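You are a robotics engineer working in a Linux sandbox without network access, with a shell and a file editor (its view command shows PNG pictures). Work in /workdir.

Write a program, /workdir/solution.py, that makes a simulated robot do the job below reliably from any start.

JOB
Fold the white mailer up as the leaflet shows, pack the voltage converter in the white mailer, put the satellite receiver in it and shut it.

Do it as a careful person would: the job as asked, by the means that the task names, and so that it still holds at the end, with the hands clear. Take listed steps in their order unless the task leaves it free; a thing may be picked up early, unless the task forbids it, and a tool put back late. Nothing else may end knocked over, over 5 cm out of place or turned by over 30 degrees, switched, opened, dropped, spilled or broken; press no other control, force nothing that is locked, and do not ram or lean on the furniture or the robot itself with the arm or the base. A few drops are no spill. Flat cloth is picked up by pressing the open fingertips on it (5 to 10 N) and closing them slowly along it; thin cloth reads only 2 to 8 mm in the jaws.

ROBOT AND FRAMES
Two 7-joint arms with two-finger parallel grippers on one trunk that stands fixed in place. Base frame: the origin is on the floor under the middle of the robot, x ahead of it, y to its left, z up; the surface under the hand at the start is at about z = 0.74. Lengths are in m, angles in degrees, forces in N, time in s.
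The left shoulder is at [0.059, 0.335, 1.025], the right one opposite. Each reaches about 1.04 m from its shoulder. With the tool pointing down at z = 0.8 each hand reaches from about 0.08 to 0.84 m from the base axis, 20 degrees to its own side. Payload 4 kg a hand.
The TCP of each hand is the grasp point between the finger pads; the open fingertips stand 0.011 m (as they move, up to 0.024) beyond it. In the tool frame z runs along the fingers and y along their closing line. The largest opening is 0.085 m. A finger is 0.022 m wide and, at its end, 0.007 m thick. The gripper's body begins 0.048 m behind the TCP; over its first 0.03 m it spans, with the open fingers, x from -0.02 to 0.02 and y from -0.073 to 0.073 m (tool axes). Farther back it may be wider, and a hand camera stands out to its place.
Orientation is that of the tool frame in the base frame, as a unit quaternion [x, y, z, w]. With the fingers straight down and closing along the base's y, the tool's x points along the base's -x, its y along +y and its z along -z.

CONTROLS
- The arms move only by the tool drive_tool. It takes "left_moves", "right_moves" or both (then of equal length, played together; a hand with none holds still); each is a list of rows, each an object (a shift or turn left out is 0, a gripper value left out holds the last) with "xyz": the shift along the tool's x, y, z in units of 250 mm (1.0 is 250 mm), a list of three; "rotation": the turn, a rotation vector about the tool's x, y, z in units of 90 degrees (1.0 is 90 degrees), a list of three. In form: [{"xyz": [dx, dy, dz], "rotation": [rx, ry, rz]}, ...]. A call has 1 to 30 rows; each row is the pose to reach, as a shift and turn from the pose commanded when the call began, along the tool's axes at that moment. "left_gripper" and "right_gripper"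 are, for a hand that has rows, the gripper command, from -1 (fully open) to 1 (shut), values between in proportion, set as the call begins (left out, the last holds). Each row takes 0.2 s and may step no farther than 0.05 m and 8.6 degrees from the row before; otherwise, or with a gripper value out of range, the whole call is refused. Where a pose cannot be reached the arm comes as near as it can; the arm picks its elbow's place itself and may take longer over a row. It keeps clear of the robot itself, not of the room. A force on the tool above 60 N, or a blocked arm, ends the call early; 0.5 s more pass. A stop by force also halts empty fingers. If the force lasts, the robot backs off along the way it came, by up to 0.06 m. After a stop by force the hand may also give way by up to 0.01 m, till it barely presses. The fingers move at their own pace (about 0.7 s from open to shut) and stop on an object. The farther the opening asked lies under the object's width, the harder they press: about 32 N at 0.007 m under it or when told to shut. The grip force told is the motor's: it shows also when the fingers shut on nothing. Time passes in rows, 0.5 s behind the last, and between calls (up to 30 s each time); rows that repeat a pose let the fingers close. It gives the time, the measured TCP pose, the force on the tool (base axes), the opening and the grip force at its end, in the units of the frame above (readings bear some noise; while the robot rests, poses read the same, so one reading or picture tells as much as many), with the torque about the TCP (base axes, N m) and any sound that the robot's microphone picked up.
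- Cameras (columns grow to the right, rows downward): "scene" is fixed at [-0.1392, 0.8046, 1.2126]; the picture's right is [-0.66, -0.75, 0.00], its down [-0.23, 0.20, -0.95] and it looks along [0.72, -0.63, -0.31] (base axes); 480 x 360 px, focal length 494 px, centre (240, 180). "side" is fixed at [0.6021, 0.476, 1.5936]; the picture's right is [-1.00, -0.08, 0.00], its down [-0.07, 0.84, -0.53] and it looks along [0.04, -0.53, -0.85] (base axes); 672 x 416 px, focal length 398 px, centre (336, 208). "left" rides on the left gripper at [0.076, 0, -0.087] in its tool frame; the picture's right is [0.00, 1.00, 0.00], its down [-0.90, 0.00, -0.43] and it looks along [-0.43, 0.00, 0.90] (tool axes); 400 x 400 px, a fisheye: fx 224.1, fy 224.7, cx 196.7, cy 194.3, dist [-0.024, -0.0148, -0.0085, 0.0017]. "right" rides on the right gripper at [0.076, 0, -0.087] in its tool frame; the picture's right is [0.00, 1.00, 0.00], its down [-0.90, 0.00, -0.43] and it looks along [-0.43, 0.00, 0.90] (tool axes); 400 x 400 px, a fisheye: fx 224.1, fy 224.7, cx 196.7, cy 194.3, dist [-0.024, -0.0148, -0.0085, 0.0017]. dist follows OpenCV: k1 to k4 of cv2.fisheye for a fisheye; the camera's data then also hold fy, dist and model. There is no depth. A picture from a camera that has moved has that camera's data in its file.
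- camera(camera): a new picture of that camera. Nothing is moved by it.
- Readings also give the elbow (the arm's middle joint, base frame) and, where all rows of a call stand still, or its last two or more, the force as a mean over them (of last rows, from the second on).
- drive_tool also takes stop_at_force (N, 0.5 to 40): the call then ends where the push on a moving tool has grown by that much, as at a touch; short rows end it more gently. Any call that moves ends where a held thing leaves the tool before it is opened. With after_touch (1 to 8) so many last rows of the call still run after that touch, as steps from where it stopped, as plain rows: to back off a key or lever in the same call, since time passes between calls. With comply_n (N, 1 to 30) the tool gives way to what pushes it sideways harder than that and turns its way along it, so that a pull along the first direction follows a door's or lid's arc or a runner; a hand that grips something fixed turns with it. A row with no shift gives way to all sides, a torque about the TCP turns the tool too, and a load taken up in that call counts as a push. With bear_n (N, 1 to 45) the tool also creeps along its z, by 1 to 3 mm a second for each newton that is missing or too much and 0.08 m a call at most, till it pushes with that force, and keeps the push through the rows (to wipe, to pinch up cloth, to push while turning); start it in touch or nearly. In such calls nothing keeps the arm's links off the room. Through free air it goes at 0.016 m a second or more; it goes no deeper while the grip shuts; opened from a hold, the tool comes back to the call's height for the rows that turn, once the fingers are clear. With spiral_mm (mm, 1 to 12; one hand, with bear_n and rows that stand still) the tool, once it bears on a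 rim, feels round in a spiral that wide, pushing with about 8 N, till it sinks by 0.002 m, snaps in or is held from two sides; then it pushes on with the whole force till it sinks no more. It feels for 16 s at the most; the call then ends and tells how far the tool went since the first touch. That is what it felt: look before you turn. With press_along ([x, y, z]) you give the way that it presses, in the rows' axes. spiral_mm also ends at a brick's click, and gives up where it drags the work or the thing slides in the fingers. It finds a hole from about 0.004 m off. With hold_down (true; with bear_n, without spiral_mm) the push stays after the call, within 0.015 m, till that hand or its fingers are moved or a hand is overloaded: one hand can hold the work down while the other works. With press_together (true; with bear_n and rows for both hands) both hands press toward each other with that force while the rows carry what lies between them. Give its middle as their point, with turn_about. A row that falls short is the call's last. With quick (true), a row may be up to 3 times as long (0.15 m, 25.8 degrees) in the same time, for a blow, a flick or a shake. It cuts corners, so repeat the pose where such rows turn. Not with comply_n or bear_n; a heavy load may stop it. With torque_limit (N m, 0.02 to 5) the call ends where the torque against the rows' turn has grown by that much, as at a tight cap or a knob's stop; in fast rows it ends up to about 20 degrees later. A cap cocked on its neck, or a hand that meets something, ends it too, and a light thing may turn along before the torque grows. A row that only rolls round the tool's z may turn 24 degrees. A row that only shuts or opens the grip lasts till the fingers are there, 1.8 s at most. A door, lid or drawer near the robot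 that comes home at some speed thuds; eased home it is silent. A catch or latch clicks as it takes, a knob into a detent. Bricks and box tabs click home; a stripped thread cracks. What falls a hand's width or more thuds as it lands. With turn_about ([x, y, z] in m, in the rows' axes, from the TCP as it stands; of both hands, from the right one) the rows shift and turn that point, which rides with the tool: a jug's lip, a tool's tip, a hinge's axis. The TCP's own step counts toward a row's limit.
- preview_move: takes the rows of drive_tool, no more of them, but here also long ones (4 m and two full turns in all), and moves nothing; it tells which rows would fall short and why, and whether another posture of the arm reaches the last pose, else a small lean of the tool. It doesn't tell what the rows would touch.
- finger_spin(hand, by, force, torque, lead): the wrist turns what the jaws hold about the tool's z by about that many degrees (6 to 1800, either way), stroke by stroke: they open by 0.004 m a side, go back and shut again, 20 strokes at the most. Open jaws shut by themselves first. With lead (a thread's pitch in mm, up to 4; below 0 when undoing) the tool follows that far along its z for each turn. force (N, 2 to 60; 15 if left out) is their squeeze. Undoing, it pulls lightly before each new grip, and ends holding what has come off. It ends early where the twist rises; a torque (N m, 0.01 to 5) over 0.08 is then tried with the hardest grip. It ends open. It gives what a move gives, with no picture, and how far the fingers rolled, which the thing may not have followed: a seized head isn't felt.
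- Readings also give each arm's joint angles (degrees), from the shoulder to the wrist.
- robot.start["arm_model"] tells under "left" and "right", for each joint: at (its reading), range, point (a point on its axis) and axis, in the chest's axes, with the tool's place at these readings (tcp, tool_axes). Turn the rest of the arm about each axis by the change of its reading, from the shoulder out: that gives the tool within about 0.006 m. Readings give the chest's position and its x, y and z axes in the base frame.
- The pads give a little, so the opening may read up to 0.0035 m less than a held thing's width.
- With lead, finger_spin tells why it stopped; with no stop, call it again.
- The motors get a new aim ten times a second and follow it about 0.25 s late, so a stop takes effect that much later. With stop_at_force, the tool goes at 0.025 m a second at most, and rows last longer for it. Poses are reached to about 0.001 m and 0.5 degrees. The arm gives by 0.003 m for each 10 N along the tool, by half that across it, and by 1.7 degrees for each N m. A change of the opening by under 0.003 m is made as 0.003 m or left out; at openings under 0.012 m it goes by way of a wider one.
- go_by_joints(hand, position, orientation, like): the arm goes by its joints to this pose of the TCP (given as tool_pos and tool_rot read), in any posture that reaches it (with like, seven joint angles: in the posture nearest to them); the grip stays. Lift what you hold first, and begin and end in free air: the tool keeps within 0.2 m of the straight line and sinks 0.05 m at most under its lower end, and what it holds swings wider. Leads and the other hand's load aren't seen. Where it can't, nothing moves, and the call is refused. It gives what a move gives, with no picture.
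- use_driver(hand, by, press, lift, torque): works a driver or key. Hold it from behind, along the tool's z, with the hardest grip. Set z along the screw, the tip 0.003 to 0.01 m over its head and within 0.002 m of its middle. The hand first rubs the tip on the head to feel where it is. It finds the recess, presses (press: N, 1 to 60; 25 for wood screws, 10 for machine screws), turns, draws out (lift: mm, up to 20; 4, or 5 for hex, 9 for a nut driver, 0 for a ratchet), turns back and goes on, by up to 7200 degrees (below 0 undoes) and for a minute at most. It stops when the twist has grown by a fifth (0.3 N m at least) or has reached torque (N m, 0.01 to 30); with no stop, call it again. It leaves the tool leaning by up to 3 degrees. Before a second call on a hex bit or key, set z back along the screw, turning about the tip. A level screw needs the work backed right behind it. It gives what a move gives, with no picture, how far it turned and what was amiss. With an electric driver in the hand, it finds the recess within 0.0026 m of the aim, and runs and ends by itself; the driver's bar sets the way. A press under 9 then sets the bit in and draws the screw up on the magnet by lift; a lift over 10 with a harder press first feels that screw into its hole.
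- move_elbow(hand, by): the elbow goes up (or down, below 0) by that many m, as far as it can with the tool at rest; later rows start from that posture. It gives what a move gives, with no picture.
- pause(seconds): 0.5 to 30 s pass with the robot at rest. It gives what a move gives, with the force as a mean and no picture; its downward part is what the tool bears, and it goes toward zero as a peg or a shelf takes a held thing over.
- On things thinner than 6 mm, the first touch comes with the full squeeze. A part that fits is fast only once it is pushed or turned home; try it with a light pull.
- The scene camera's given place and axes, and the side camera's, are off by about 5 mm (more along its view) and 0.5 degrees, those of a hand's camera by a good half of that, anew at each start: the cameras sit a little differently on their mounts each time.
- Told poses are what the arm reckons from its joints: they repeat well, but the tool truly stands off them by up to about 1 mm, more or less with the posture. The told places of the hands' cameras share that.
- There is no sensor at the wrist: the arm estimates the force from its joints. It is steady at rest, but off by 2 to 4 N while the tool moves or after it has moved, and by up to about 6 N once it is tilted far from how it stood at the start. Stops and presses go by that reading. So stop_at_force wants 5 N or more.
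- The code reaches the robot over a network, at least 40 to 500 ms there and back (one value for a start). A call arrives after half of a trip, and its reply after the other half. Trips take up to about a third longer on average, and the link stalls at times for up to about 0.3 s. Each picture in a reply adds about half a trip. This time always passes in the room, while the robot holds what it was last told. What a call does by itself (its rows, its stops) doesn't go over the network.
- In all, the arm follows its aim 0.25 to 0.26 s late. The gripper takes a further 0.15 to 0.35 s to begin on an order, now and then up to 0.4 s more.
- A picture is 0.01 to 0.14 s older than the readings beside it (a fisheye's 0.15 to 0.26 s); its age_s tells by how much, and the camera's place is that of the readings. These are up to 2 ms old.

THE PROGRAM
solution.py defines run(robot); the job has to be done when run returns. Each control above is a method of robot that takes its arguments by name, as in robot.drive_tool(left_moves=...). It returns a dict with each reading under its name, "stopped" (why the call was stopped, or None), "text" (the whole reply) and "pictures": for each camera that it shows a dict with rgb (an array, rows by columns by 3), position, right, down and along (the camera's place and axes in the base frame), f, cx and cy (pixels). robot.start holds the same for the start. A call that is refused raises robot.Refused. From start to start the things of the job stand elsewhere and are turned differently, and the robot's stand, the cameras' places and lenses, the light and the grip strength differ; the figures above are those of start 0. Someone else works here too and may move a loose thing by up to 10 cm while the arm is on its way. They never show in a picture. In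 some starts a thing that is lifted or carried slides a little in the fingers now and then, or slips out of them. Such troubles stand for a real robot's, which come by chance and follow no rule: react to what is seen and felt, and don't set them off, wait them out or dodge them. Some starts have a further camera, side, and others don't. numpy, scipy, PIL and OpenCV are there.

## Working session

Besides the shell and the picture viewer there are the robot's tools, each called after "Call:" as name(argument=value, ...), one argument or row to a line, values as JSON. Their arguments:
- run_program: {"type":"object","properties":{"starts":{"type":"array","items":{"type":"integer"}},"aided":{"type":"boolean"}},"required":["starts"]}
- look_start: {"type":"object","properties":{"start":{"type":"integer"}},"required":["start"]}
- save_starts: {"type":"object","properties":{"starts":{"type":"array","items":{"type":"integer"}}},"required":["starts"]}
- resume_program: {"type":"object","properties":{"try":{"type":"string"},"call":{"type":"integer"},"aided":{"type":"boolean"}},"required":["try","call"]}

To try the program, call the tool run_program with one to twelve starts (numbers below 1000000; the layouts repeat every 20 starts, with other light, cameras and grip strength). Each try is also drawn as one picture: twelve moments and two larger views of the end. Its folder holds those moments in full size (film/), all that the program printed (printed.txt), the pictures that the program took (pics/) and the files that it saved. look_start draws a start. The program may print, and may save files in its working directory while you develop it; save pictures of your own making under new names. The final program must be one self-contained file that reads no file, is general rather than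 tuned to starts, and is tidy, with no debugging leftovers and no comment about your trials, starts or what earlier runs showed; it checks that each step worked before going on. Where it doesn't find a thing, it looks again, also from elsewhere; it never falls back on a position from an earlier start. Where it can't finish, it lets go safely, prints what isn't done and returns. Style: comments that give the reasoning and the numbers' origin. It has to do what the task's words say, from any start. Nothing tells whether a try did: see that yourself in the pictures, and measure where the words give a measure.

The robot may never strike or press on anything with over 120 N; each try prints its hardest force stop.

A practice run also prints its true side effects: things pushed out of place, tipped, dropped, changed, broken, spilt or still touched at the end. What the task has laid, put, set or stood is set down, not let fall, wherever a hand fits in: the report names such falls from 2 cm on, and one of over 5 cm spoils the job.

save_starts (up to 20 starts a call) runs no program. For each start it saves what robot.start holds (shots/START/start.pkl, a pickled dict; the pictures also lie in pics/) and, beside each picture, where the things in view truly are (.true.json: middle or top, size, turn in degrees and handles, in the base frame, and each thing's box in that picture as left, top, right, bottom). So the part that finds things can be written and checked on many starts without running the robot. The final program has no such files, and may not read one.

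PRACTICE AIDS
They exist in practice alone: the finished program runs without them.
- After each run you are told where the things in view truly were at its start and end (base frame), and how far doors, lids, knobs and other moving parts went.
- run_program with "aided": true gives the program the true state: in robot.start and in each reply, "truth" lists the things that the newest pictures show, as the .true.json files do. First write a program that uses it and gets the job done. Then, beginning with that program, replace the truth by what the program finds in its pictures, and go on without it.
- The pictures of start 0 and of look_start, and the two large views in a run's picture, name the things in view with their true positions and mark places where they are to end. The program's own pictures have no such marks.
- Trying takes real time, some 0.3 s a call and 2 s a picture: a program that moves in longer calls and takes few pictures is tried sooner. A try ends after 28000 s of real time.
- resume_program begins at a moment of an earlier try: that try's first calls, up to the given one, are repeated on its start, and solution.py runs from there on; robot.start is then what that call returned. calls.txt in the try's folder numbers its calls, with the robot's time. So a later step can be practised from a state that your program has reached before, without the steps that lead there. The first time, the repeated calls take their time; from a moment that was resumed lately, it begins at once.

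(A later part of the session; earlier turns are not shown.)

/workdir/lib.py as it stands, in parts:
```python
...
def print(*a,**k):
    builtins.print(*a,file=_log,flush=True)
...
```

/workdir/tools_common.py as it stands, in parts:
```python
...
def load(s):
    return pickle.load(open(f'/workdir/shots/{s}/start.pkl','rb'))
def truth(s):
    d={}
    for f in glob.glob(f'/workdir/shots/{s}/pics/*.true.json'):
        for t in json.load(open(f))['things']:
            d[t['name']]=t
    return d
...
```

View /workdir/v/a.png

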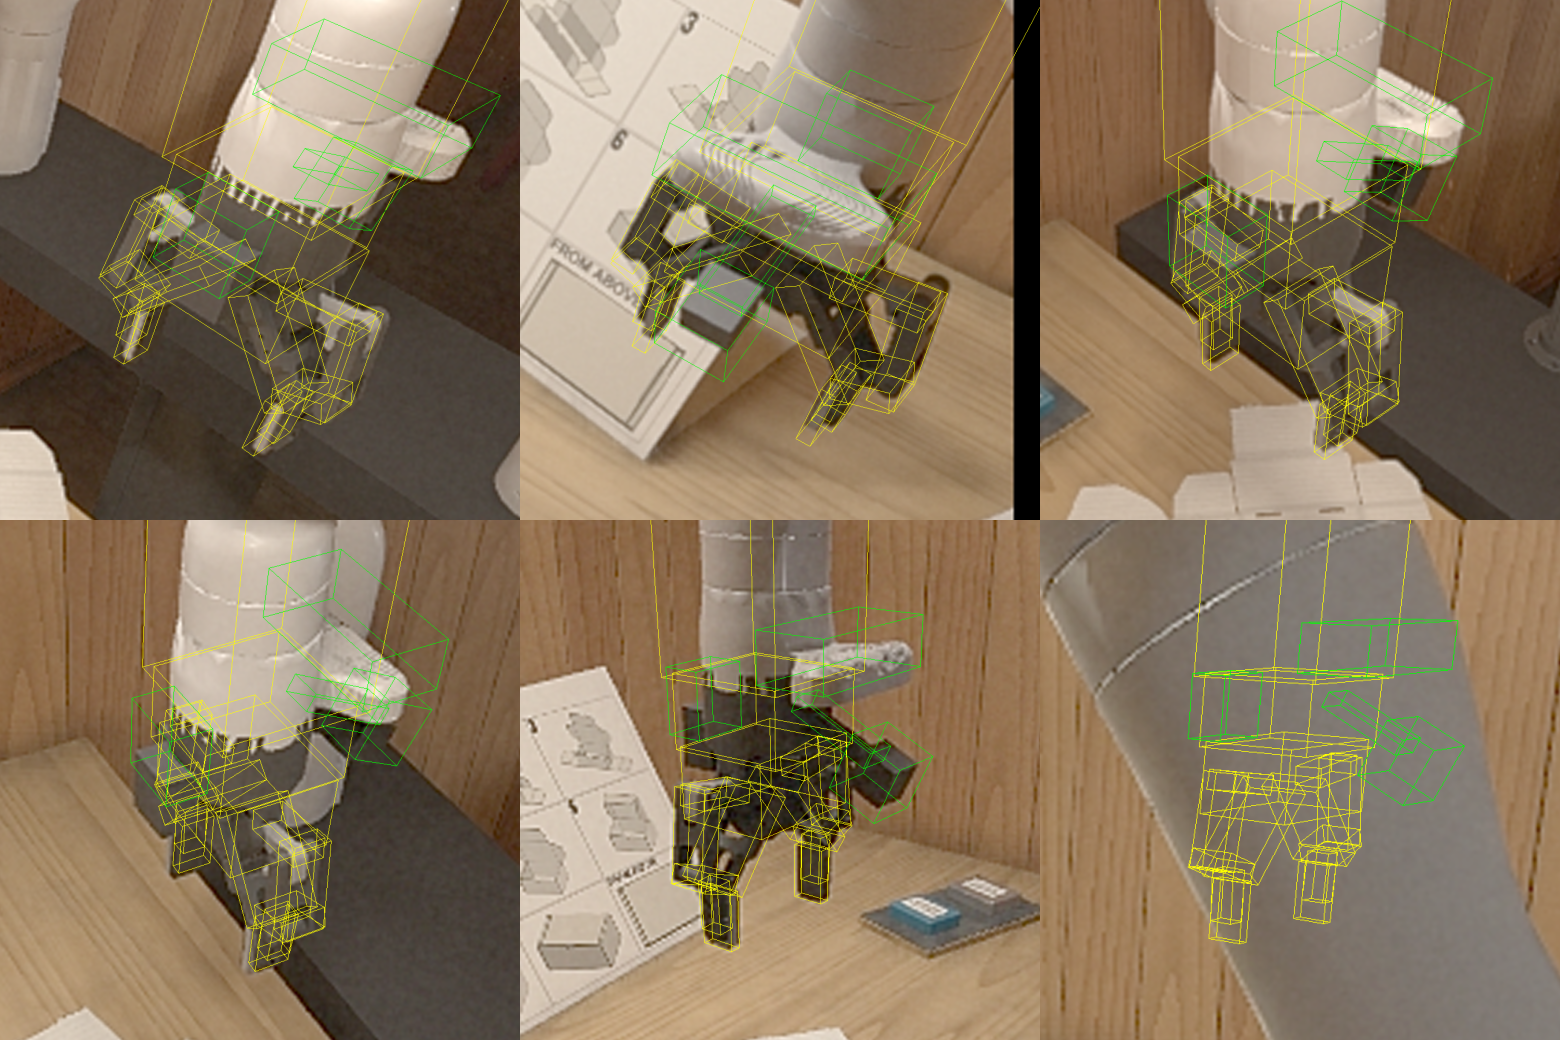

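```bash
cd /workdir; ls; cat lib.py; cat model.py; cat exp.py; cat tools_common.py
```

```text
exp.py
geo.py
last.sh
lib.py
model.py
ov.py
pics
poses.pkl
runs
shots
solution.py
start0
tools_common.py
v
import numpy as np, cv2, pickle
from scipy.spatial.transform import Rotation as Rot, Slerp
np.set_printoptions(precision=4,suppress=True,linewidth=200)
HANDS=('left','right')
def unit(v):
    v=np.asarray(v,float); return v/np.linalg.norm(v)
def frame(z,x):
    z=unit(z); x=np.asarray(x,float); x=unit(x-z*(x@z)); return np.stack([x,np.cross(z,x),z],1)
def rot(axis,deg):
    return Rot.from_rotvec(unit(axis)*np.radians(deg)).as_matrix()
class Arms:
    def __init__(s,robot):
        s.r=robot; s.last=robot.start; s.cmd={}; s.n=0
        for h in HANDS: s.sync(h)
    def pose(s,h):
        return np.array(s.last[h+'_tool_pos']),Rot.from_quat(s.last[h+'_tool_rot']).as_matrix()
    def sync(s,h): s.cmd[h]=s.pose(h)
    def force(s,h): return np.array(s.last[h+'_ft_force'])
    def show(s,tag=''):
        L=s.last
        print(f"[{s.n}] {tag} t={L['time_s']} stop={L['stopped']}", *[f"\n     {h[0]} p={np.array(L[h+'_tool_pos'])} err={(np.array(L[h+'_tool_pos'])-s.cmd[h][0])*1000} F={L[h+'_ft_force']} w={L[h+'_grip_width']} q={L[h+'_joint angles']}" for h in HANDS])
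        for l in L['text'].split('\n'):
            if not (l.startswith(('left_','right_','time_s','chest'))): print('     >',l)
    def path(s,paths,step=0.04,turn=8.0):
        n=max(len(p) for p in paths.values())
        cur={h:s.cmd[h] for h in paths}; out={h:[] for h in paths}
        for i in range(n):
            nxt={h:paths[h][min(i,len(paths[h])-1)] for h in paths}
            k=1
            for h in paths:
                k=max(k,int(np.ceil(np.linalg.norm(nxt[h][0]-cur[h][0])/step-1e-6)),int(np.ceil(np.degrees(Rot.from_matrix(cur[h][1].T@nxt[h][1]).magnitude())/turn-1e-6)))
            for h in paths:
                rv=Rot.from_matrix(cur[h][1].T@nxt[h][1]).as_rotvec()
                for j in range(1,k+1):
                    out[h].append((cur[h][0]+(nxt[h][0]-cur[h][0])*j/k,cur[h][1]@Rot.from_rotvec(rv*j/k).as_matrix()))
            cur=nxt
        return out
    def rows(s,h,poses):
        p0,R0=s.cmd[h]
        return [{'xyz':(R0.T@(p-p0)/0.25).tolist(),'rotation':(Rot.from_matrix(R0.T@R).as_rotvec()/(np.pi/2)).tolist()} for p,R in poses]
    def move(s,left=None,right=None,step=0.04,turn=8.0,grip=None,**kw):
        paths={h:p for h,p in (('left',left),('right',right)) if p is not None}
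        out=s.path(paths,step,turn); n=len(next(iter(out.values())))
        for a in range(0,n,30):
            args=dict(kw)
            for h in out:
                args[h+'_moves']=s.rows(h,out[h][a:a+30])
                if grip and h in grip and a==0: args[h+'_gripper']=1-2*grip[h]/0.085
            s.last=s.r.drive_tool(**args); s.n+=1
            if s.last['stopped'] or 'bear_n' in kw:
                for h in (HANDS if s.last['stopped'] else out): s.sync(h)
                if s.last['stopped']: return False
            else:
                for h in out: s.cmd[h]=out[h][a:a+30][-1]
        return True
    def cam(s,name):
        r=s.r.camera(camera=name); s.n+=1
        s.truth=r.get('truth')
        return r['pictures'][name]
TABLE=0.74
class Box:
    def __init__(s,x,y,yaw):
        s.o=np.array([x,y,TABLE]); s.R=rot([0,0,1],yaw); s.yaw=yaw
    def p(s,q): return s.o+s.R@np.asarray(q,float)
    def inv(s,p): return s.R.T@(np.asarray(p)-s.o)
    def pose(s,q,R,tip=(0,0,0.024)):
        Rw=s.R@R
        return s.p(q)-Rw@np.asarray(tip,float),Rw
def truebox(tr):
    t={x['name']:x for x in tr}
    m=t['white mailer']; return Box(m['centre'][0],m['centre'][1],m['yaw'])
def angles(tr):
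    out=[]
    for t in tr or []:
        if t['name']=='white mailer': out.insert(0,f"M{t['centre']} {t['yaw']} tilt{t['tilt']}")
        if 'now' in t and abs(t['now'])>0.5: out.append(''.join(w[0] for w in t['name'].split()[2:]).upper()+f"={t['now']}")
    return ' '.join(out)
def brief(A,tag):
    L=A.last
    print(f"[{A.n}] {tag} t={L['time_s']} {'STOP ' if L['stopped'] else ''}",*[f"{h[0]}:F={L[h+'_ft_force']} e={np.round((np.array(L[h+'_tool_pos'])-A.cmd[h][0])*1000,1).tolist()}" for h in HANDS],angles(L.get('truth')))
    for l in L['text'].split('\n'):
        if not (l.startswith(('left_','right_','time_s','chest','left joints allow','right joints allow','truth')) or 'changed by as much' in l): print('     >',l[:300])
import builtins
_log=open('log.txt','w')
def print(*a,**k):
    builtins.print(*a,file=_log,flush=True)
def ang(A,name):
    for t in A.last.get('truth') or []:
        if t['name']=='white mailer '+name: return t['now']
def one(A,B,h,tag,tip=(0,0,0.024)):
    p,R=A.pose(h)
    print(f"[{A.n}] {tag} {'STOP ' if A.last['stopped'] else ''}tip={np.round(B.inv(p+R@np.array(tip))*1000,1).tolist()} F={np.round(B.R.T@A.force(h),1).tolist()}",angles(A.last.get('truth')))
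import numpy as np
from scipy.spatial.transform import Rotation as Rot
def rotm(axis,deg): return Rot.from_rotvec(np.asarray(axis,float)/np.linalg.norm(axis)*np.radians(deg)).as_matrix()
def box(c,h,R=np.eye(3)): return (np.array(c,float),np.array(h,float),R)
def link(a,b,hx,ht):
    # a,b (y,z) end points
    a=np.array(a); b=np.array(b); d=b-a; L=np.linalg.norm(d); d=d/L
    R=np.array([[1,0,0],[0,d[1],d[0]],[0,-d[0],d[1]]])
    m=(a+b)/2
    return box([0,m[0],m[1]],[hx,ht,L/2+ht*0.7],R)
def r2(v,a):
    c,s=np.cos(a),np.sin(a); return np.array([c*v[0]-s*v[1],s*v[0]+c*v[1]])
def grip_angle(w):
    # spring link (0.037,0.044) turns inward
    L=np.hypot(0.037,0.044); a0=np.arctan2(0.044,0.037)
    return np.arccos((0.037-(0.0853-w)/2)/L)-a0
def tip_z(w):
    return 0.011+r2([0.037,0.044],grip_angle(w))[1]-0.044
def hand_boxes(w):
    Z=0.1384; a=grip_angle(w); out={}
    for s,nm in ((1,'+'),(-1,'-')):
        f=lambda p:(s*p[0],p[1]-Z)
        p0=np.array([0.0132,0.0609]); p1=p0+r2([0.037,0.044],a)
        d0=np.array([0.0306,0.0549]); d1=d0+r2([0.0315,-0.0041],a)
        c1=p1+np.array([0.018,-0.0065])
        t=tip_z(w)
        out['pad'+nm]=box([0,s*(w/2+0.0038),t-0.01875],[0.011,0.0038,0.01875])
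        out['back'+nm]=link(f(p1+[0.001,0.004]),f(p1+[0.0,0.028]),0.0075,0.0055)
        out['fol'+nm]=link(f(p1),f(c1),0.0135,0.006)
        out['spring'+nm]=link(f(p0),f(p1),0.0195,0.006)
        out['coup'+nm]=link(f(c1),f(d1),0.0115,0.0065)
        out['drv'+nm]=link(f(d0),f(d1),0.009,0.006)
    out['base']=box([0,0,-0.085],[0.03,0.042,0.022])
    out['base2']=box([0,0,-0.125],[0.0375,0.0375,0.022])
    out['wrist']=box([0,0,-0.215],[0.042,0.042,0.07])
    out['cam']=box([0.083,0,-0.102],[0.017,0.017,0.018],rotm([0,1,0],-25.5))
    out['bracket']=box([0.055,0,-0.122],[0.028,0.01,0.005],rotm([0,1,0],-25.5))
    out['mount']=box([-0.047,0,-0.125],[0.012,0.02,0.02])
    out['vision']=box([0.055,0,-0.165],[0.022,0.047,0.014])
    return out
def corners(b):
    c,h,R=b
    return np.array([c+R@(h*np.array([i,j,k])) for i in (-1,1) for j in (-1,1) for k in (-1,1)])
EDGES=[(i,j) for i in range(8) for j in range(i+1,8) if bin(i^j).count('1')==1]
def run(robot):
    A=Arms(robot); B=truebox(robot.start['truth']); L=0.0605
    u=-0.04;tip=(-0.011,0,0.024); Dn=rot([1,0,0],3)@frame([0,0,-1],[0,-1,0]); A.move(left=[B.pose([u,-0.135,0.08],frame([0,0,-1],[-1,-1,0]),tip)])
    hv=-0.054
    back=B.pose([u,-0.125,0.005],Dn,tip)
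    def push(a):
        r=0.045; t=np.radians(a)
        if a<90: return B.pose([u,hv-L*np.cos(t)-0.0015*np.sin(t),max(0.005,L*np.sin(t)-0.015)],Dn,tip)
        return B.pose([u,hv-r*np.cos(t)-0.0015*np.sin(t),0.0015+r*np.sin(t)-0.0015*np.cos(t)],Dn,tip)
    A.move(left=[B.pose([u,-0.135,0.05],Dn,tip),back]); brief(A,'back')
    for amax in (60,90,120,135,150,165):
        seq=[a for a in range(15,amax+1,15)]
        A.move(left=[push(a) for a in seq],step=0.008); one(A,B,'left',f'fold {amax}',tip)
        if ang(A,'front wall')<30: brief(A,'fail'); return
        A.move(left=[push(a) for a in seq[::-1]],step=0.02); one(A,B,'left','back',tip)
        if amax in (90,):
            A.last=robot.pause(seconds=5); A.n+=1; brief(A,'pause')
            A.last=robot.pause(seconds=15); A.n+=1; brief(A,'pause')
            A.move(left=[push(a) for a in seq],step=0.015); one(A,B,'left',f'fold {amax}',tip)
            A.last=robot.pause(seconds=15); A.n+=1; brief(A,'hold 15 s')
            A.move(left=[push(a) for a in seq[::-1]],step=0.02); one(A,B,'left','back',tip)
    A.cam('scene')
import pickle, json, glob, numpy as np, cv2
def load(s):
    return pickle.load(open(f'/workdir/shots/{s}/start.pkl','rb'))
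def truth(s):
    d={}
    for f in glob.glob(f'/workdir/shots/{s}/pics/*.true.json'):
        for t in json.load(open(f))['things']:
            d[t['name']]=t
    return d
def save(name,rgb):
    cv2.imwrite('/workdir/v/'+name, cv2.cvtColor(rgb,cv2.COLOR_RGB2BGR))
def project(p,P):
    d=P-np.asarray(p['position'])
    x=d@np.asarray(p['right']); y=d@np.asarray(p['down']); z=d@np.asarray(p['along'])
    if p.get('model')=='fisheye':
        r=np.hypot(x,y); th=np.arctan2(r,z); k=p['dist']
        td=th*(1+k[0]*th**2+k[1]*th**4+k[2]*th**6+k[3]*th**8)
        s=td/np.maximum(r,1e-9)
        return np.stack([p['cx']+p['f']*x*s,p['cy']+p['fy']*y*s],-1)
    return np.stack([p['cx']+p['f']*x/z,p['cy']+p['f']*y/z],-1)
def ray(p,u,v):
    if p.get('model')=='fisheye':
        x=(u-p['cx'])/p['f']; y=(v-p['cy'])/p['fy']; td=np.hypot(x,y); th=td; k=p['dist']
        for _ in range(20):
            th=td/(1+k[0]*th**2+k[1]*th**4+k[2]*th**6+k[3]*th**8)
        s=np.sin(th)/max(td,1e-9); d=np.array([x*s,y*s,np.cos(th)])
    else:
        d=np.array([(u-p['cx'])/p['f'],(v-p['cy'])/p['f'],1])
    return d[0]*np.asarray(p['right'])+d[1]*np.asarray(p['down'])+d[2]*np.asarray(p['along'])
def onplane(p,u,v,z=0.74):
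    d=ray(p,u,v); o=np.asarray(p['position']); return o+d*(z-o[2])/d[2]
def loadpic(path):
    p=json.load(open(path+'.json')); p['rgb']=cv2.cvtColor(cv2.imread(path+'.png'),cv2.COLOR_BGR2RGB); return p
```

```bash
cd /workdir; ls start0/pics shots/6 shots/6/pics; ls -d */ ; python3 -c "
import pickle
s=pickle.load(open('shots/6/start.pkl','rb'))
print(s.keys())
print(s['arm_model'])
"
```

```text
shots/6:
pics
start.pkl

shots/6/pics:
000_left.json
000_left.png
000_left.true.json
000_right.json
000_right.png
000_right.true.json
000_scene.json
000_scene.png
000_scene.true.json
000_side.json
000_side.png
000_side.true.json

start0/pics:
000_left.json
000_left.png
000_right.json
000_right.png
000_scene.json
000_scene.png
000_side.json
000_side.png
pics/
runs/
shots/
start0/
v/
dict_keys(['stopped', 'text', 'time_s', 'left_tool_pos', 'left_tool_rot', 'left_ft_force', 'left_ft_torque', 'left_grip_width', 'left_grasp_force', 'left_joint angles', 'left_elbow', 'right_tool_pos', 'right_tool_rot', 'right_ft_force', 'right_ft_torque', 'right_grip_width', 'right_grasp_force', 'right_joint angles', 'right_elbow', 'chest position', 'chest axes', 'pictures', 'arm_model'])
{'left': {'at': [38.44, 17.8, -6.2, 87.43, 1.93, 74.81, 135.2], 'range': [[-175.0, 175.0], [-126.0, 126.0], [-175.0, 175.0], [2.0, 145.0], [-175.0, 175.0], [-117.0, 117.0], [-175.0, 175.0]], 'point': [[0.06, 0.33, -0.1284], [0.0633, 0.3342, 0.0], [0.1177, 0.2992, 0.2003], [0.1636, 0.2547, 0.4008], [0.3018, 0.1082, 0.3467], [0.3741, 0.0359, 0.319], [0.3741, 0.0356, 0.1516]], 'axis': [[0.0, 0.0, -1.0], [0.6217, 0.7833, 0.0], [0.2395, -0.1901, 0.9521], [0.6986, 0.7147, -0.033], [0.6843, -0.681, -0.2609], [0.7053, 0.7089, -0.0005], [0.0005, -0.0012, -1.0]], 'slides': [False, False, False, False, False, False, False],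 'tcp': [0.3742, 0.0354, 0.0095], 'tool_axes': [[-1.0, 0.0009, -0.0005], [0.0009, 1.0, -0.0012], [0.0005, -0.0012, -1.0]]}, 'right': {'at': [-25.56, 34.71, -46.42, 80.2, 25.2, 75.64, 158.03], 'range': [[-175.0, 175.0], [-126.0, 126.0], [-175.0, 175.0], [2.0, 145.0], [-175.0, 175.0], [-117.0, 117.0], [-175.0, 175.0]], 'point': [[0.06, -0.33, -0.1284], [0.0577, -0.3348, 0.0], [0.163, -0.3923, 0.1729], [0.2696, -0.4384, 0.3485], [0.4554, -0.3575, 0.2997], [0.5506, -0.3191, 0.2735], [0.5507, -0.3189, 0.106]], 'axis': [[0.0, 0.0, 1.0], [0.4315, 0.9021, 0.0], [-0.5137, 0.2457, -0.822], [-0.2397, 0.8788, 0.4125], [-0.8992, -0.3612, 0.247], [-0.3728, 0.9279, 0.0], [-0.001, -0.0004, 1.0]], 'slides': [False, False, False, False, False, False, False], 'tcp': [0.5509, -0.3188, -0.036], 'tool_axes': [[-1.0, 0.0015, -0.001], [0.0015, 1.0, 0.0004], [0.001, 0.0004, -1.0]]}}
```

View /workdir/start0/pics/000_scene.png

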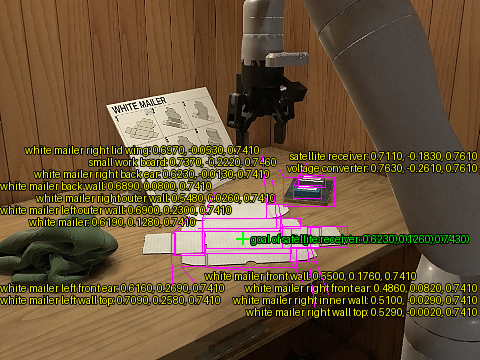

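View /workdir/start0/pics/000_side.png

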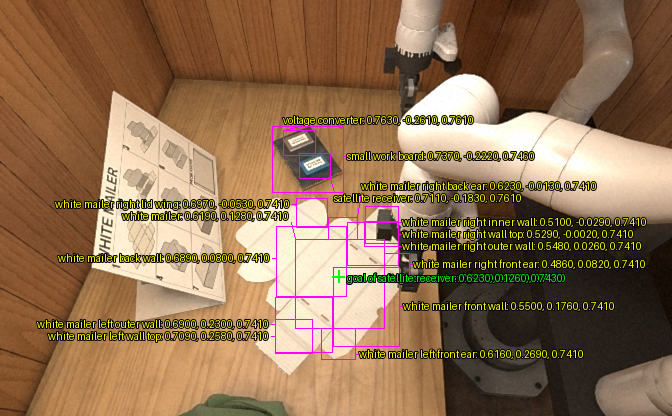

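```bash
cd /workdir; ls v runs pics; cat last.sh; cat ov.py; cat geo.py; python3 -c "
from tools_common import *
for k,v in truth(6).items(): print(k,v)
"
```

```text
pics:

runs:
002_start6
003_start6
004_start6
005_start6
006_start6
007_start6
008_start6
009_start6
010_start6
011_start6
012_start6
013_start6
014_start6
015_start6

v:
a.png
all0.png
all1.png
all2.png
all3.png
b.png
rect11.png
rect13.png
rect14.png
rect16.png
rect4.png
rect6.png
d=$(ls -d /workdir/runs/* | tail -${1:-1} | head -1); echo $d; cat $d/log.txt | cut -c1-${2:-220}; tail -5 $d/printed.txt | cut -c1-300
from tools_common import *
from model import *
def draw(p,pos,q,w,S=5,half=60):
    R=Rot.from_quat(q).as_matrix(); pos=np.array(pos)
    c=project(p,(pos+R@[0.01,0,-0.085])[None])[0]
    M=np.array([[S,0,-(c[0]-half)*S],[0,S,-(c[1]-half)*S]],float)
    im=cv2.warpAffine((255*(p['rgb']/255.)**0.55).astype(np.uint8),M,(2*half*S,2*half*S),flags=cv2.INTER_CUBIC)
    for n,b in hand_boxes(w).items():
        uv=(project(p,corners(b)@R.T+pos)-0.5-(c-half))*S
        for i,j in EDGES: cv2.line(im,tuple(np.round(uv[i]).astype(int)),tuple(np.round(uv[j]).astype(int)),(0,255,0) if n in('cam','bracket','mount','vision') else (255,255,0),1)
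    return cv2.resize(im,(520,520),interpolation=cv2.INTER_AREA)
ims=[]
for i,c,h,half in [(16,'side','left',100),(13,'side','right',100),(14,'side','left',90),(6,'side','left',90),(5,'scene','left',90),(0,'scene','right',70)]:
    s=load(i); ims.append(draw(s['pictures'][c],s[h+'_tool_pos'],s[h+'_tool_rot'],0.0853,half=half))
save('a.png',np.vstack([np.hstack(ims[:3]),np.hstack(ims[3:])]))
from tools_common import *
from collections import defaultdict
acc=defaultdict(list)
poses={}
for i in range(20):
    t=truth(i); m=t['white mailer']
    c=np.array(m['centre']); 
    # refine yaw from left/right wall tops
    a=t.get('white mailer right outer wall'); b=t.get('white mailer left outer wall')
    y=np.radians(m['yaw'])
    if a and b:
        d=np.array(a['centre'])-np.array(b['centre']); y=np.arctan2(d[1],d[0])
    poses[i]=(c[0],c[1],y)
    R=np.array([[np.cos(y),-np.sin(y),0],[np.sin(y),np.cos(y),0],[0,0,1]])
    for n,v in t.items():
        if 'moves' in v:
            h=v.get('handles',[[np.nan]*3])[0]
            acc[n].append(np.r_[R.T@(np.array(v['centre'])-c),R.T@(np.array(v['pivot'])-c),R.T@np.array(v['axis']),R.T@(np.array(h)-c),v['shut_open']])
np.set_printoptions(precision=4,suppress=True,linewidth=200)
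for n,v in sorted(acc.items()):
    print(f'{n:32s}',len(v),np.mean(v,0))
pickle.dump(poses,open('poses.pkl','wb'))
white mailer {'name': 'white mailer', 'centre': [0.382, 0.066, 0.741], 'size': [0.186, 0.108, 0.003], 'yaw': -80.0, 'tilt': 0, 'foot_top_z': [0.74, 0.743], 'box': [154, 103, 269, 181]}
voltage converter {'name': 'voltage converter', 'centre': [0.53, -0.381, 0.761], 'size': [0.074, 0.052, 0.018], 'yaw': -14.0, 'tilt': 0, 'foot_top_z': [0.752, 0.77], 'box': [17, 200, 38, 234]}
white mailer inside {'name': 'white mailer inside', 'top': [0.386, 0.067, 0.743], 'size': [0.142, 0.081], 'yaw': -80.0}
satellite receiver {'name': 'satellite receiver', 'centre': [0.554, -0.289, 0.761], 'size': [0.07, 0.048, 0.018], 'yaw': -14.0, 'tilt': 0, 'foot_top_z': [0.752, 0.77], 'box': [45, 211, 67, 244]}
small work board {'name': 'small work board', 'centre': [0.542, -0.335, 0.746], 'size': [0.12, 0.19, 0.012], 'yaw': -14.0, 'tilt': 0, 'foot_top_z': [0.74, 0.752], 'box': [14, 187, 78, 250]}
white mailer front wall {'name': 'white mailer front wall', 'centre': [0.299, 0.052, 0.741], 'moves': 'turns', 'axis': [-0.17, 0.98, 0.0], 'pivot': [0.329, 0.057, 0.741], 'now': 0.0, 'shut_open': [90.0, 0.0], 'box': [147, 69, 263, 123]}
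white mailer right outer wall {'name': 'white mailer right outer wall', 'centre': [0.403, -0.056, 0.741], 'moves': 'turns', 'axis': [-0.98, -0.17, 0.0], 'pivot': [0.398, -0.026, 0.741], 'now': -0.0, 'shut_open': [90.0, 0.0], 'box': [119, 121, 170, 187]}
white mailer back wall {'name': 'white mailer back wall', 'centre': [0.465, 0.081, 0.741], 'moves': 'turns', 'axis': [0.17, -0.98, 0.0], 'pivot': [0.435, 0.075, 0.741], 'now': -0.0, 'shut_open': [90.0, 0.0], 'box': [170, 164, 269, 209]}
white mailer right front ear {'name': 'white mailer right front ear', 'centre': [0.32, -0.06, 0.741], 'handles': [[0.326, -0.078, 0.741]], 'moves': 'turns', 'axis': [-0.98, -0.17, 0.0], 'pivot': [0.313, -0.037, 0.741], 'now': -0.0, 'shut_open': [90.0, 0.0], 'box': [122, 88, 159, 127]}
white mailer right back ear {'name': 'white mailer right back ear', 'centre': [0.483, -0.032, 0.741], 'handles': [[0.483, -0.05, 0.741]], 'moves': 'turns', 'axis': [-0.98, -0.17, 0.0], 'pivot': [0.481, -0.008, 0.741], 'now': 0.0, 'shut_open': [90.0, 0.0], 'box': [146, 181, 177, 209]}
white mailer right wall top {'name': 'white mailer right wall top', 'centre': [0.409, -0.089, 0.741], 'moves': 'turns', 'axis': [-0.98, -0.17, 0.0], 'pivot': [0.408, -0.086, 0.741], 'now': 0.0, 'shut_open': [90.0, 0.0], 'box': [117, 130, 139, 185]}
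white mailer left outer wall {'name': 'white mailer left outer wall', 'centre': [0.36, 0.188, 0.741], 'moves': 'turns', 'axis': [0.98, 0.17, 0.0], 'pivot': [0.366, 0.158, 0.741], 'now': -0.0, 'shut_open': [90.0, 0.0], 'box': [263, 97, 301, 165]}
white mailer left front ear {'name': 'white mailer left front ear', 'centre': [0.28, 0.164, 0.741], 'handles': [[0.281, 0.182, 0.741]], 'moves': 'turns', 'axis': [0.98, 0.17, 0.0], 'pivot': [0.282, 0.14, 0.741], 'now': -0.0, 'shut_open': [90.0, 0.0], 'box': [257, 70, 289, 105]}
white mailer right inner wall {'name': 'white mailer right inner wall', 'centre': [0.415, -0.122, 0.741], 'handles': [[0.419, -0.144, 0.741]], 'moves': 'turns', 'axis': [-0.98, -0.17, 0.0], 'pivot': [0.41, -0.093, 0.741], 'now': 0.0, 'shut_open': [90.0, 0.0], 'box': [89, 132, 136, 189]}
white mailer left back ear {'name': 'white mailer left back ear', 'centre': [0.444, 0.192, 0.741], 'handles': [[0.437, 0.21, 0.741]], 'moves': 'turns', 'axis': [0.98, 0.17, 0.0], 'pivot': [0.45, 0.169, 0.741], 'now': 0.0, 'shut_open': [90.0, 0.0], 'box': [268, 161, 294, 193]}
white mailer lid {'name': 'white mailer lid', 'centre': [0.547, 0.095, 0.741], 'moves': 'turns', 'axis': [0.17, -0.98, 0.0], 'pivot': [0.495, 0.086, 0.741], 'now': -0.0, 'shut_open': [90.0, 0.0], 'box': [182, 194, 268, 250]}
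```

View /workdir/v/rect16.png

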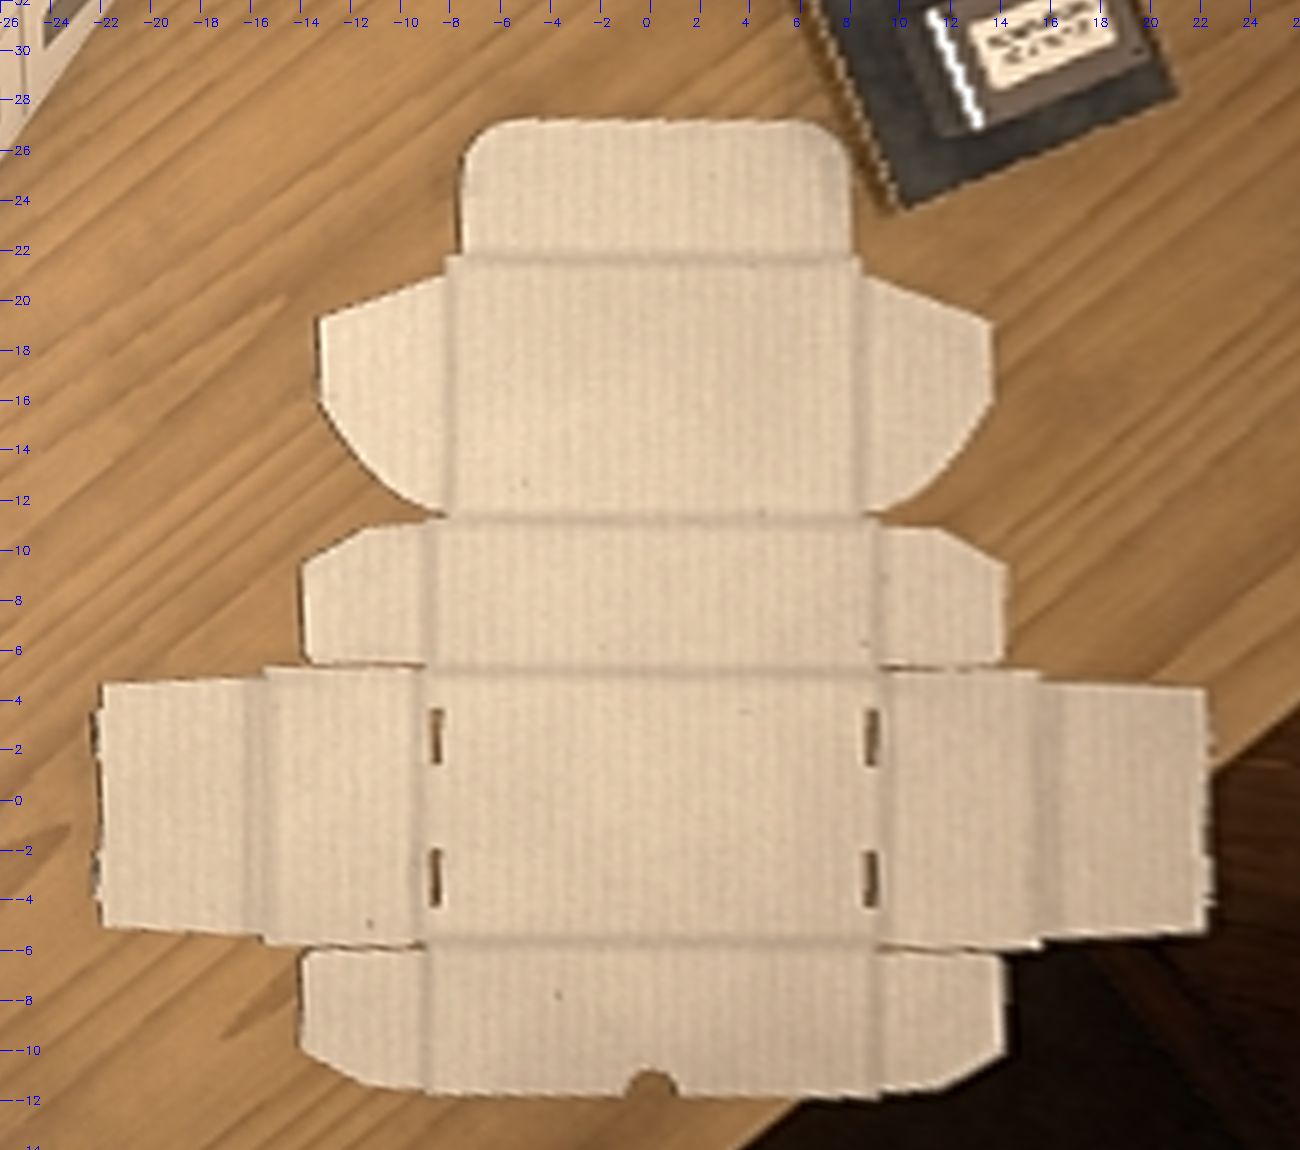

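```bash
cd /workdir; python3 geo.py; python3 -c "
import pickle,numpy as np
p=pickle.load(open('poses.pkl','rb'))
for k,v in p.items(): print(k,np.round(v[:2],3),round(np.degrees(v[2]),1))
"; ls runs/015_start6; cat runs/015_start6/log.txt | cut -c1-200
```

```text
white mailer back wall           19 [ 0.0001  0.0847  0.      0.0001  0.054   0.      1.0003 -0.001   0.         nan     nan     nan 90.      0.    ]
white mailer front wall          19 [-0.     -0.0842  0.      0.     -0.0539  0.     -1.0003  0.0009  0.         nan     nan     nan 90.      0.    ]
white mailer left back ear       19 [-0.1136  0.0832  0.     -0.0899  0.0854  0.      0.001   1.0005  0.     -0.1319  0.0794  0.     90.      0.    ]
white mailer left front ear      15 [-0.1138 -0.0829  0.     -0.0901 -0.0852  0.      0.0012  1.      0.     -0.132  -0.0792  0.     90.      0.    ]
white mailer left inner wall     11 [-0.1913  0.0003  0.     -0.161   0.0002  0.      0.0014  1.0004  0.     -0.2136  0.0002  0.     90.      0.    ]
white mailer left lid wing       12 [-0.1044  0.1679  0.     -0.0819  0.1659  0.      0.0009  1.0002  0.     -0.1258  0.1785  0.     90.      0.    ]
white mailer left outer wall     20 [-0.124   0.0001  0.     -0.0934  0.0001  0.      0.0009  1.0004  0.         nan     nan     nan 90.      0.    ]
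white mailer left wall top       17 [-0.1577  0.0001  0.     -0.1543  0.0002  0.      0.0008  1.0005  0.         nan     nan     nan 90.      0.    ]
white mailer lid                 14 [ 0.      0.1674  0.      0.      0.115   0.      1.     -0.0009  0.         nan     nan     nan 90.      0.    ]
white mailer right back ear      18 [ 0.1136  0.0831  0.      0.0899  0.0853  0.     -0.0009 -1.0003  0.      0.1318  0.0792  0.     90.      0.    ]
white mailer right front ear     9 [ 0.1135 -0.0831  0.      0.0897 -0.0851  0.     -0.0006 -1.0005  0.      0.1317 -0.0792  0.     90.      0.    ]
white mailer right inner wall    11 [ 0.1911  0.0001  0.      0.161   0.0002  0.     -0.0003 -1.0003  0.      0.2133 -0.0001  0.     90.      0.    ]
white mailer right lid wing      12 [ 0.1046  0.1676  0.      0.0822  0.1658  0.     -0.002  -1.0011  0.      0.1261  0.1784  0.     90.      0.    ]
white mailer right outer wall    14 [ 0.1239 -0.      0.      0.0934  0.0003  0.     -0.0006 -1.001   0.         nan     nan     nan 90.      0.    ]
white mailer right wall top      10 [ 0.1579  0.0001  0.      0.1544 -0.0001  0.      0.0002 -1.0009  0.         nan     nan     nan 90.      0.    ]
white mailer tuck flap           6 [ 0.0008  0.2467  0.      0.0006  0.2195  0.      1.0001 -0.0015  0.      0.0007  0.2659  0.     90.      0.    ]
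0 [0.619 0.128] -124.8
1 [0.512 0.056] -76.2
2 [0.372 0.013] -109.0
3 [0.4   0.043] -95.5
4 [0.368 0.089] -97.0
5 [0.464 0.137] -36.3
6 [0.382 0.066] -80.0
7 [0.466 0.104] -74.0
8 [0.499 0.051] -113.6
9 [0.614 0.058] -93.9
10 [0.423 0.143] -97.0
11 [0.379 0.042] -93.7
12 [0.423 0.003] -70.0
13 [0.373 0.066] -85.4
14 [0.352 0.044] -126.0
15 [0.376 0.112] -66.5
16 [0.529 0.061] -128.6
17 [0.505 0.076] -125.9
18 [0.419 0.081] -125.0
19 [ 0.469 -0.017] -119.0
calls.txt
film
film.png
log.txt
pics
printed.txt
solution.py
[2] back t=42.6  l:F=[0.4, 0.7, 1.0] e=[1.1, -0.2, 0.0] r:F=[0.0, 1.2, 19.3] e=[0.0, 0.0, 0.0] M[0.384, 0.067, 0.741] -80.0 tilt0 FW=18.2
[3] fold 60 tip=[-41.6, -86.5, 37.0] F=[-1.5, -5.1, 0.0] M[0.388, 0.069, 0.742] -83.0 tilt0 FW=51.5
[4] back tip=[-39.7, -111.7, 4.7] F=[-0.5, -0.2, 2.3] M[0.388, 0.069, 0.741] -83.0 tilt0 FW=23.0
[5] fold 90 tip=[-40.7, -56.3, 46.9] F=[-2.9, -3.6, 3.4] M[0.397, 0.072, 0.741] -88.0 tilt0 FW=71.2
[6] back tip=[-39.5, -112.2, 4.8] F=[-0.2, 0.7, 1.0] M[0.397, 0.072, 0.741] -88.0 tilt0 FW=33.6
[7] pause t=56.2  l:F=[0.9, 0.2, 0.7] e=[0.5, 0.2, -0.1] r:F=[2.3, 3.0, 20.2] e=[2.0, 0.8, -0.2] M[0.397, 0.072, 0.741] -88.0 tilt0 FW=33.6
[8] pause t=71.8  l:F=[0.9, 0.1, 0.7] e=[0.5, 0.2, -0.1] r:F=[2.1, 2.9, 19.9] e=[2.0, 0.7, -0.2] M[0.397, 0.072, 0.741] -88.0 tilt0 FW=33.6
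[9] fold 90 tip=[-40.0, -54.6, 46.0] F=[0.2, -0.1, -0.7] M[0.401, 0.072, 0.741] -90.0 tilt0 FW=33.6
[10] hold 15 s t=90.1  l:F=[-0.1, -0.2, -0.7] e=[1.0, 0.1, -0.3] r:F=[2.1, -0.2, 20.7] e=[2.4, -1.7, -1.7] M[0.401, 0.073, 0.741] -90.0 tilt0 FW=33.6
[11] back tip=[-39.8, -112.0, 4.6] F=[-0.4, -0.5, 1.9] M[0.401, 0.073, 0.741] -90.0 tilt0 FW=33.6
[12] fold 120 tip=[-40.2, -32.1, 40.7] F=[-0.2, -0.7, 0.5] M[0.401, 0.073, 0.741] -90.0 tilt0 FW=33.5
[13] back tip=[-39.6, -112.7, 4.9] F=[0.9, 1.4, 0.8] M[0.401, 0.073, 0.741] -90.0 tilt0 FW=33.5
[14] fold 135 tip=[-39.5, -21.9, 34.2] F=[0.8, 0.1, 0.3] M[0.401, 0.073, 0.741] -90.0 tilt0 FW=33.5
[15] back tip=[-40.2, -112.3, 4.8] F=[-0.2, -0.2, 0.1] M[0.401, 0.073, 0.741] -90.0 tilt0 FW=33.5
[16] fold 150 tip=[-39.0, -14.4, 24.7] F=[0.1, 0.1, 0.3] M[0.401, 0.073, 0.741] -90.0 tilt0 FW=33.5
[17] back tip=[-40.4, -112.1, 4.8] F=[0.1, 0.9, 1.5] M[0.401, 0.073, 0.741] -90.0 tilt0 FW=33.5
[18] fold 165 tip=[-39.5, -10.4, 13.9] F=[-0.1, -0.1, 1.3] M[0.401, 0.073, 0.741] -90.0 tilt0 FW=33.5
[19] back tip=[-40.4, -112.4, 5.1] F=[0.2, -1.3, 1.5] M[0.401, 0.073, 0.741] -90.0 tilt0 FW=33.5
```

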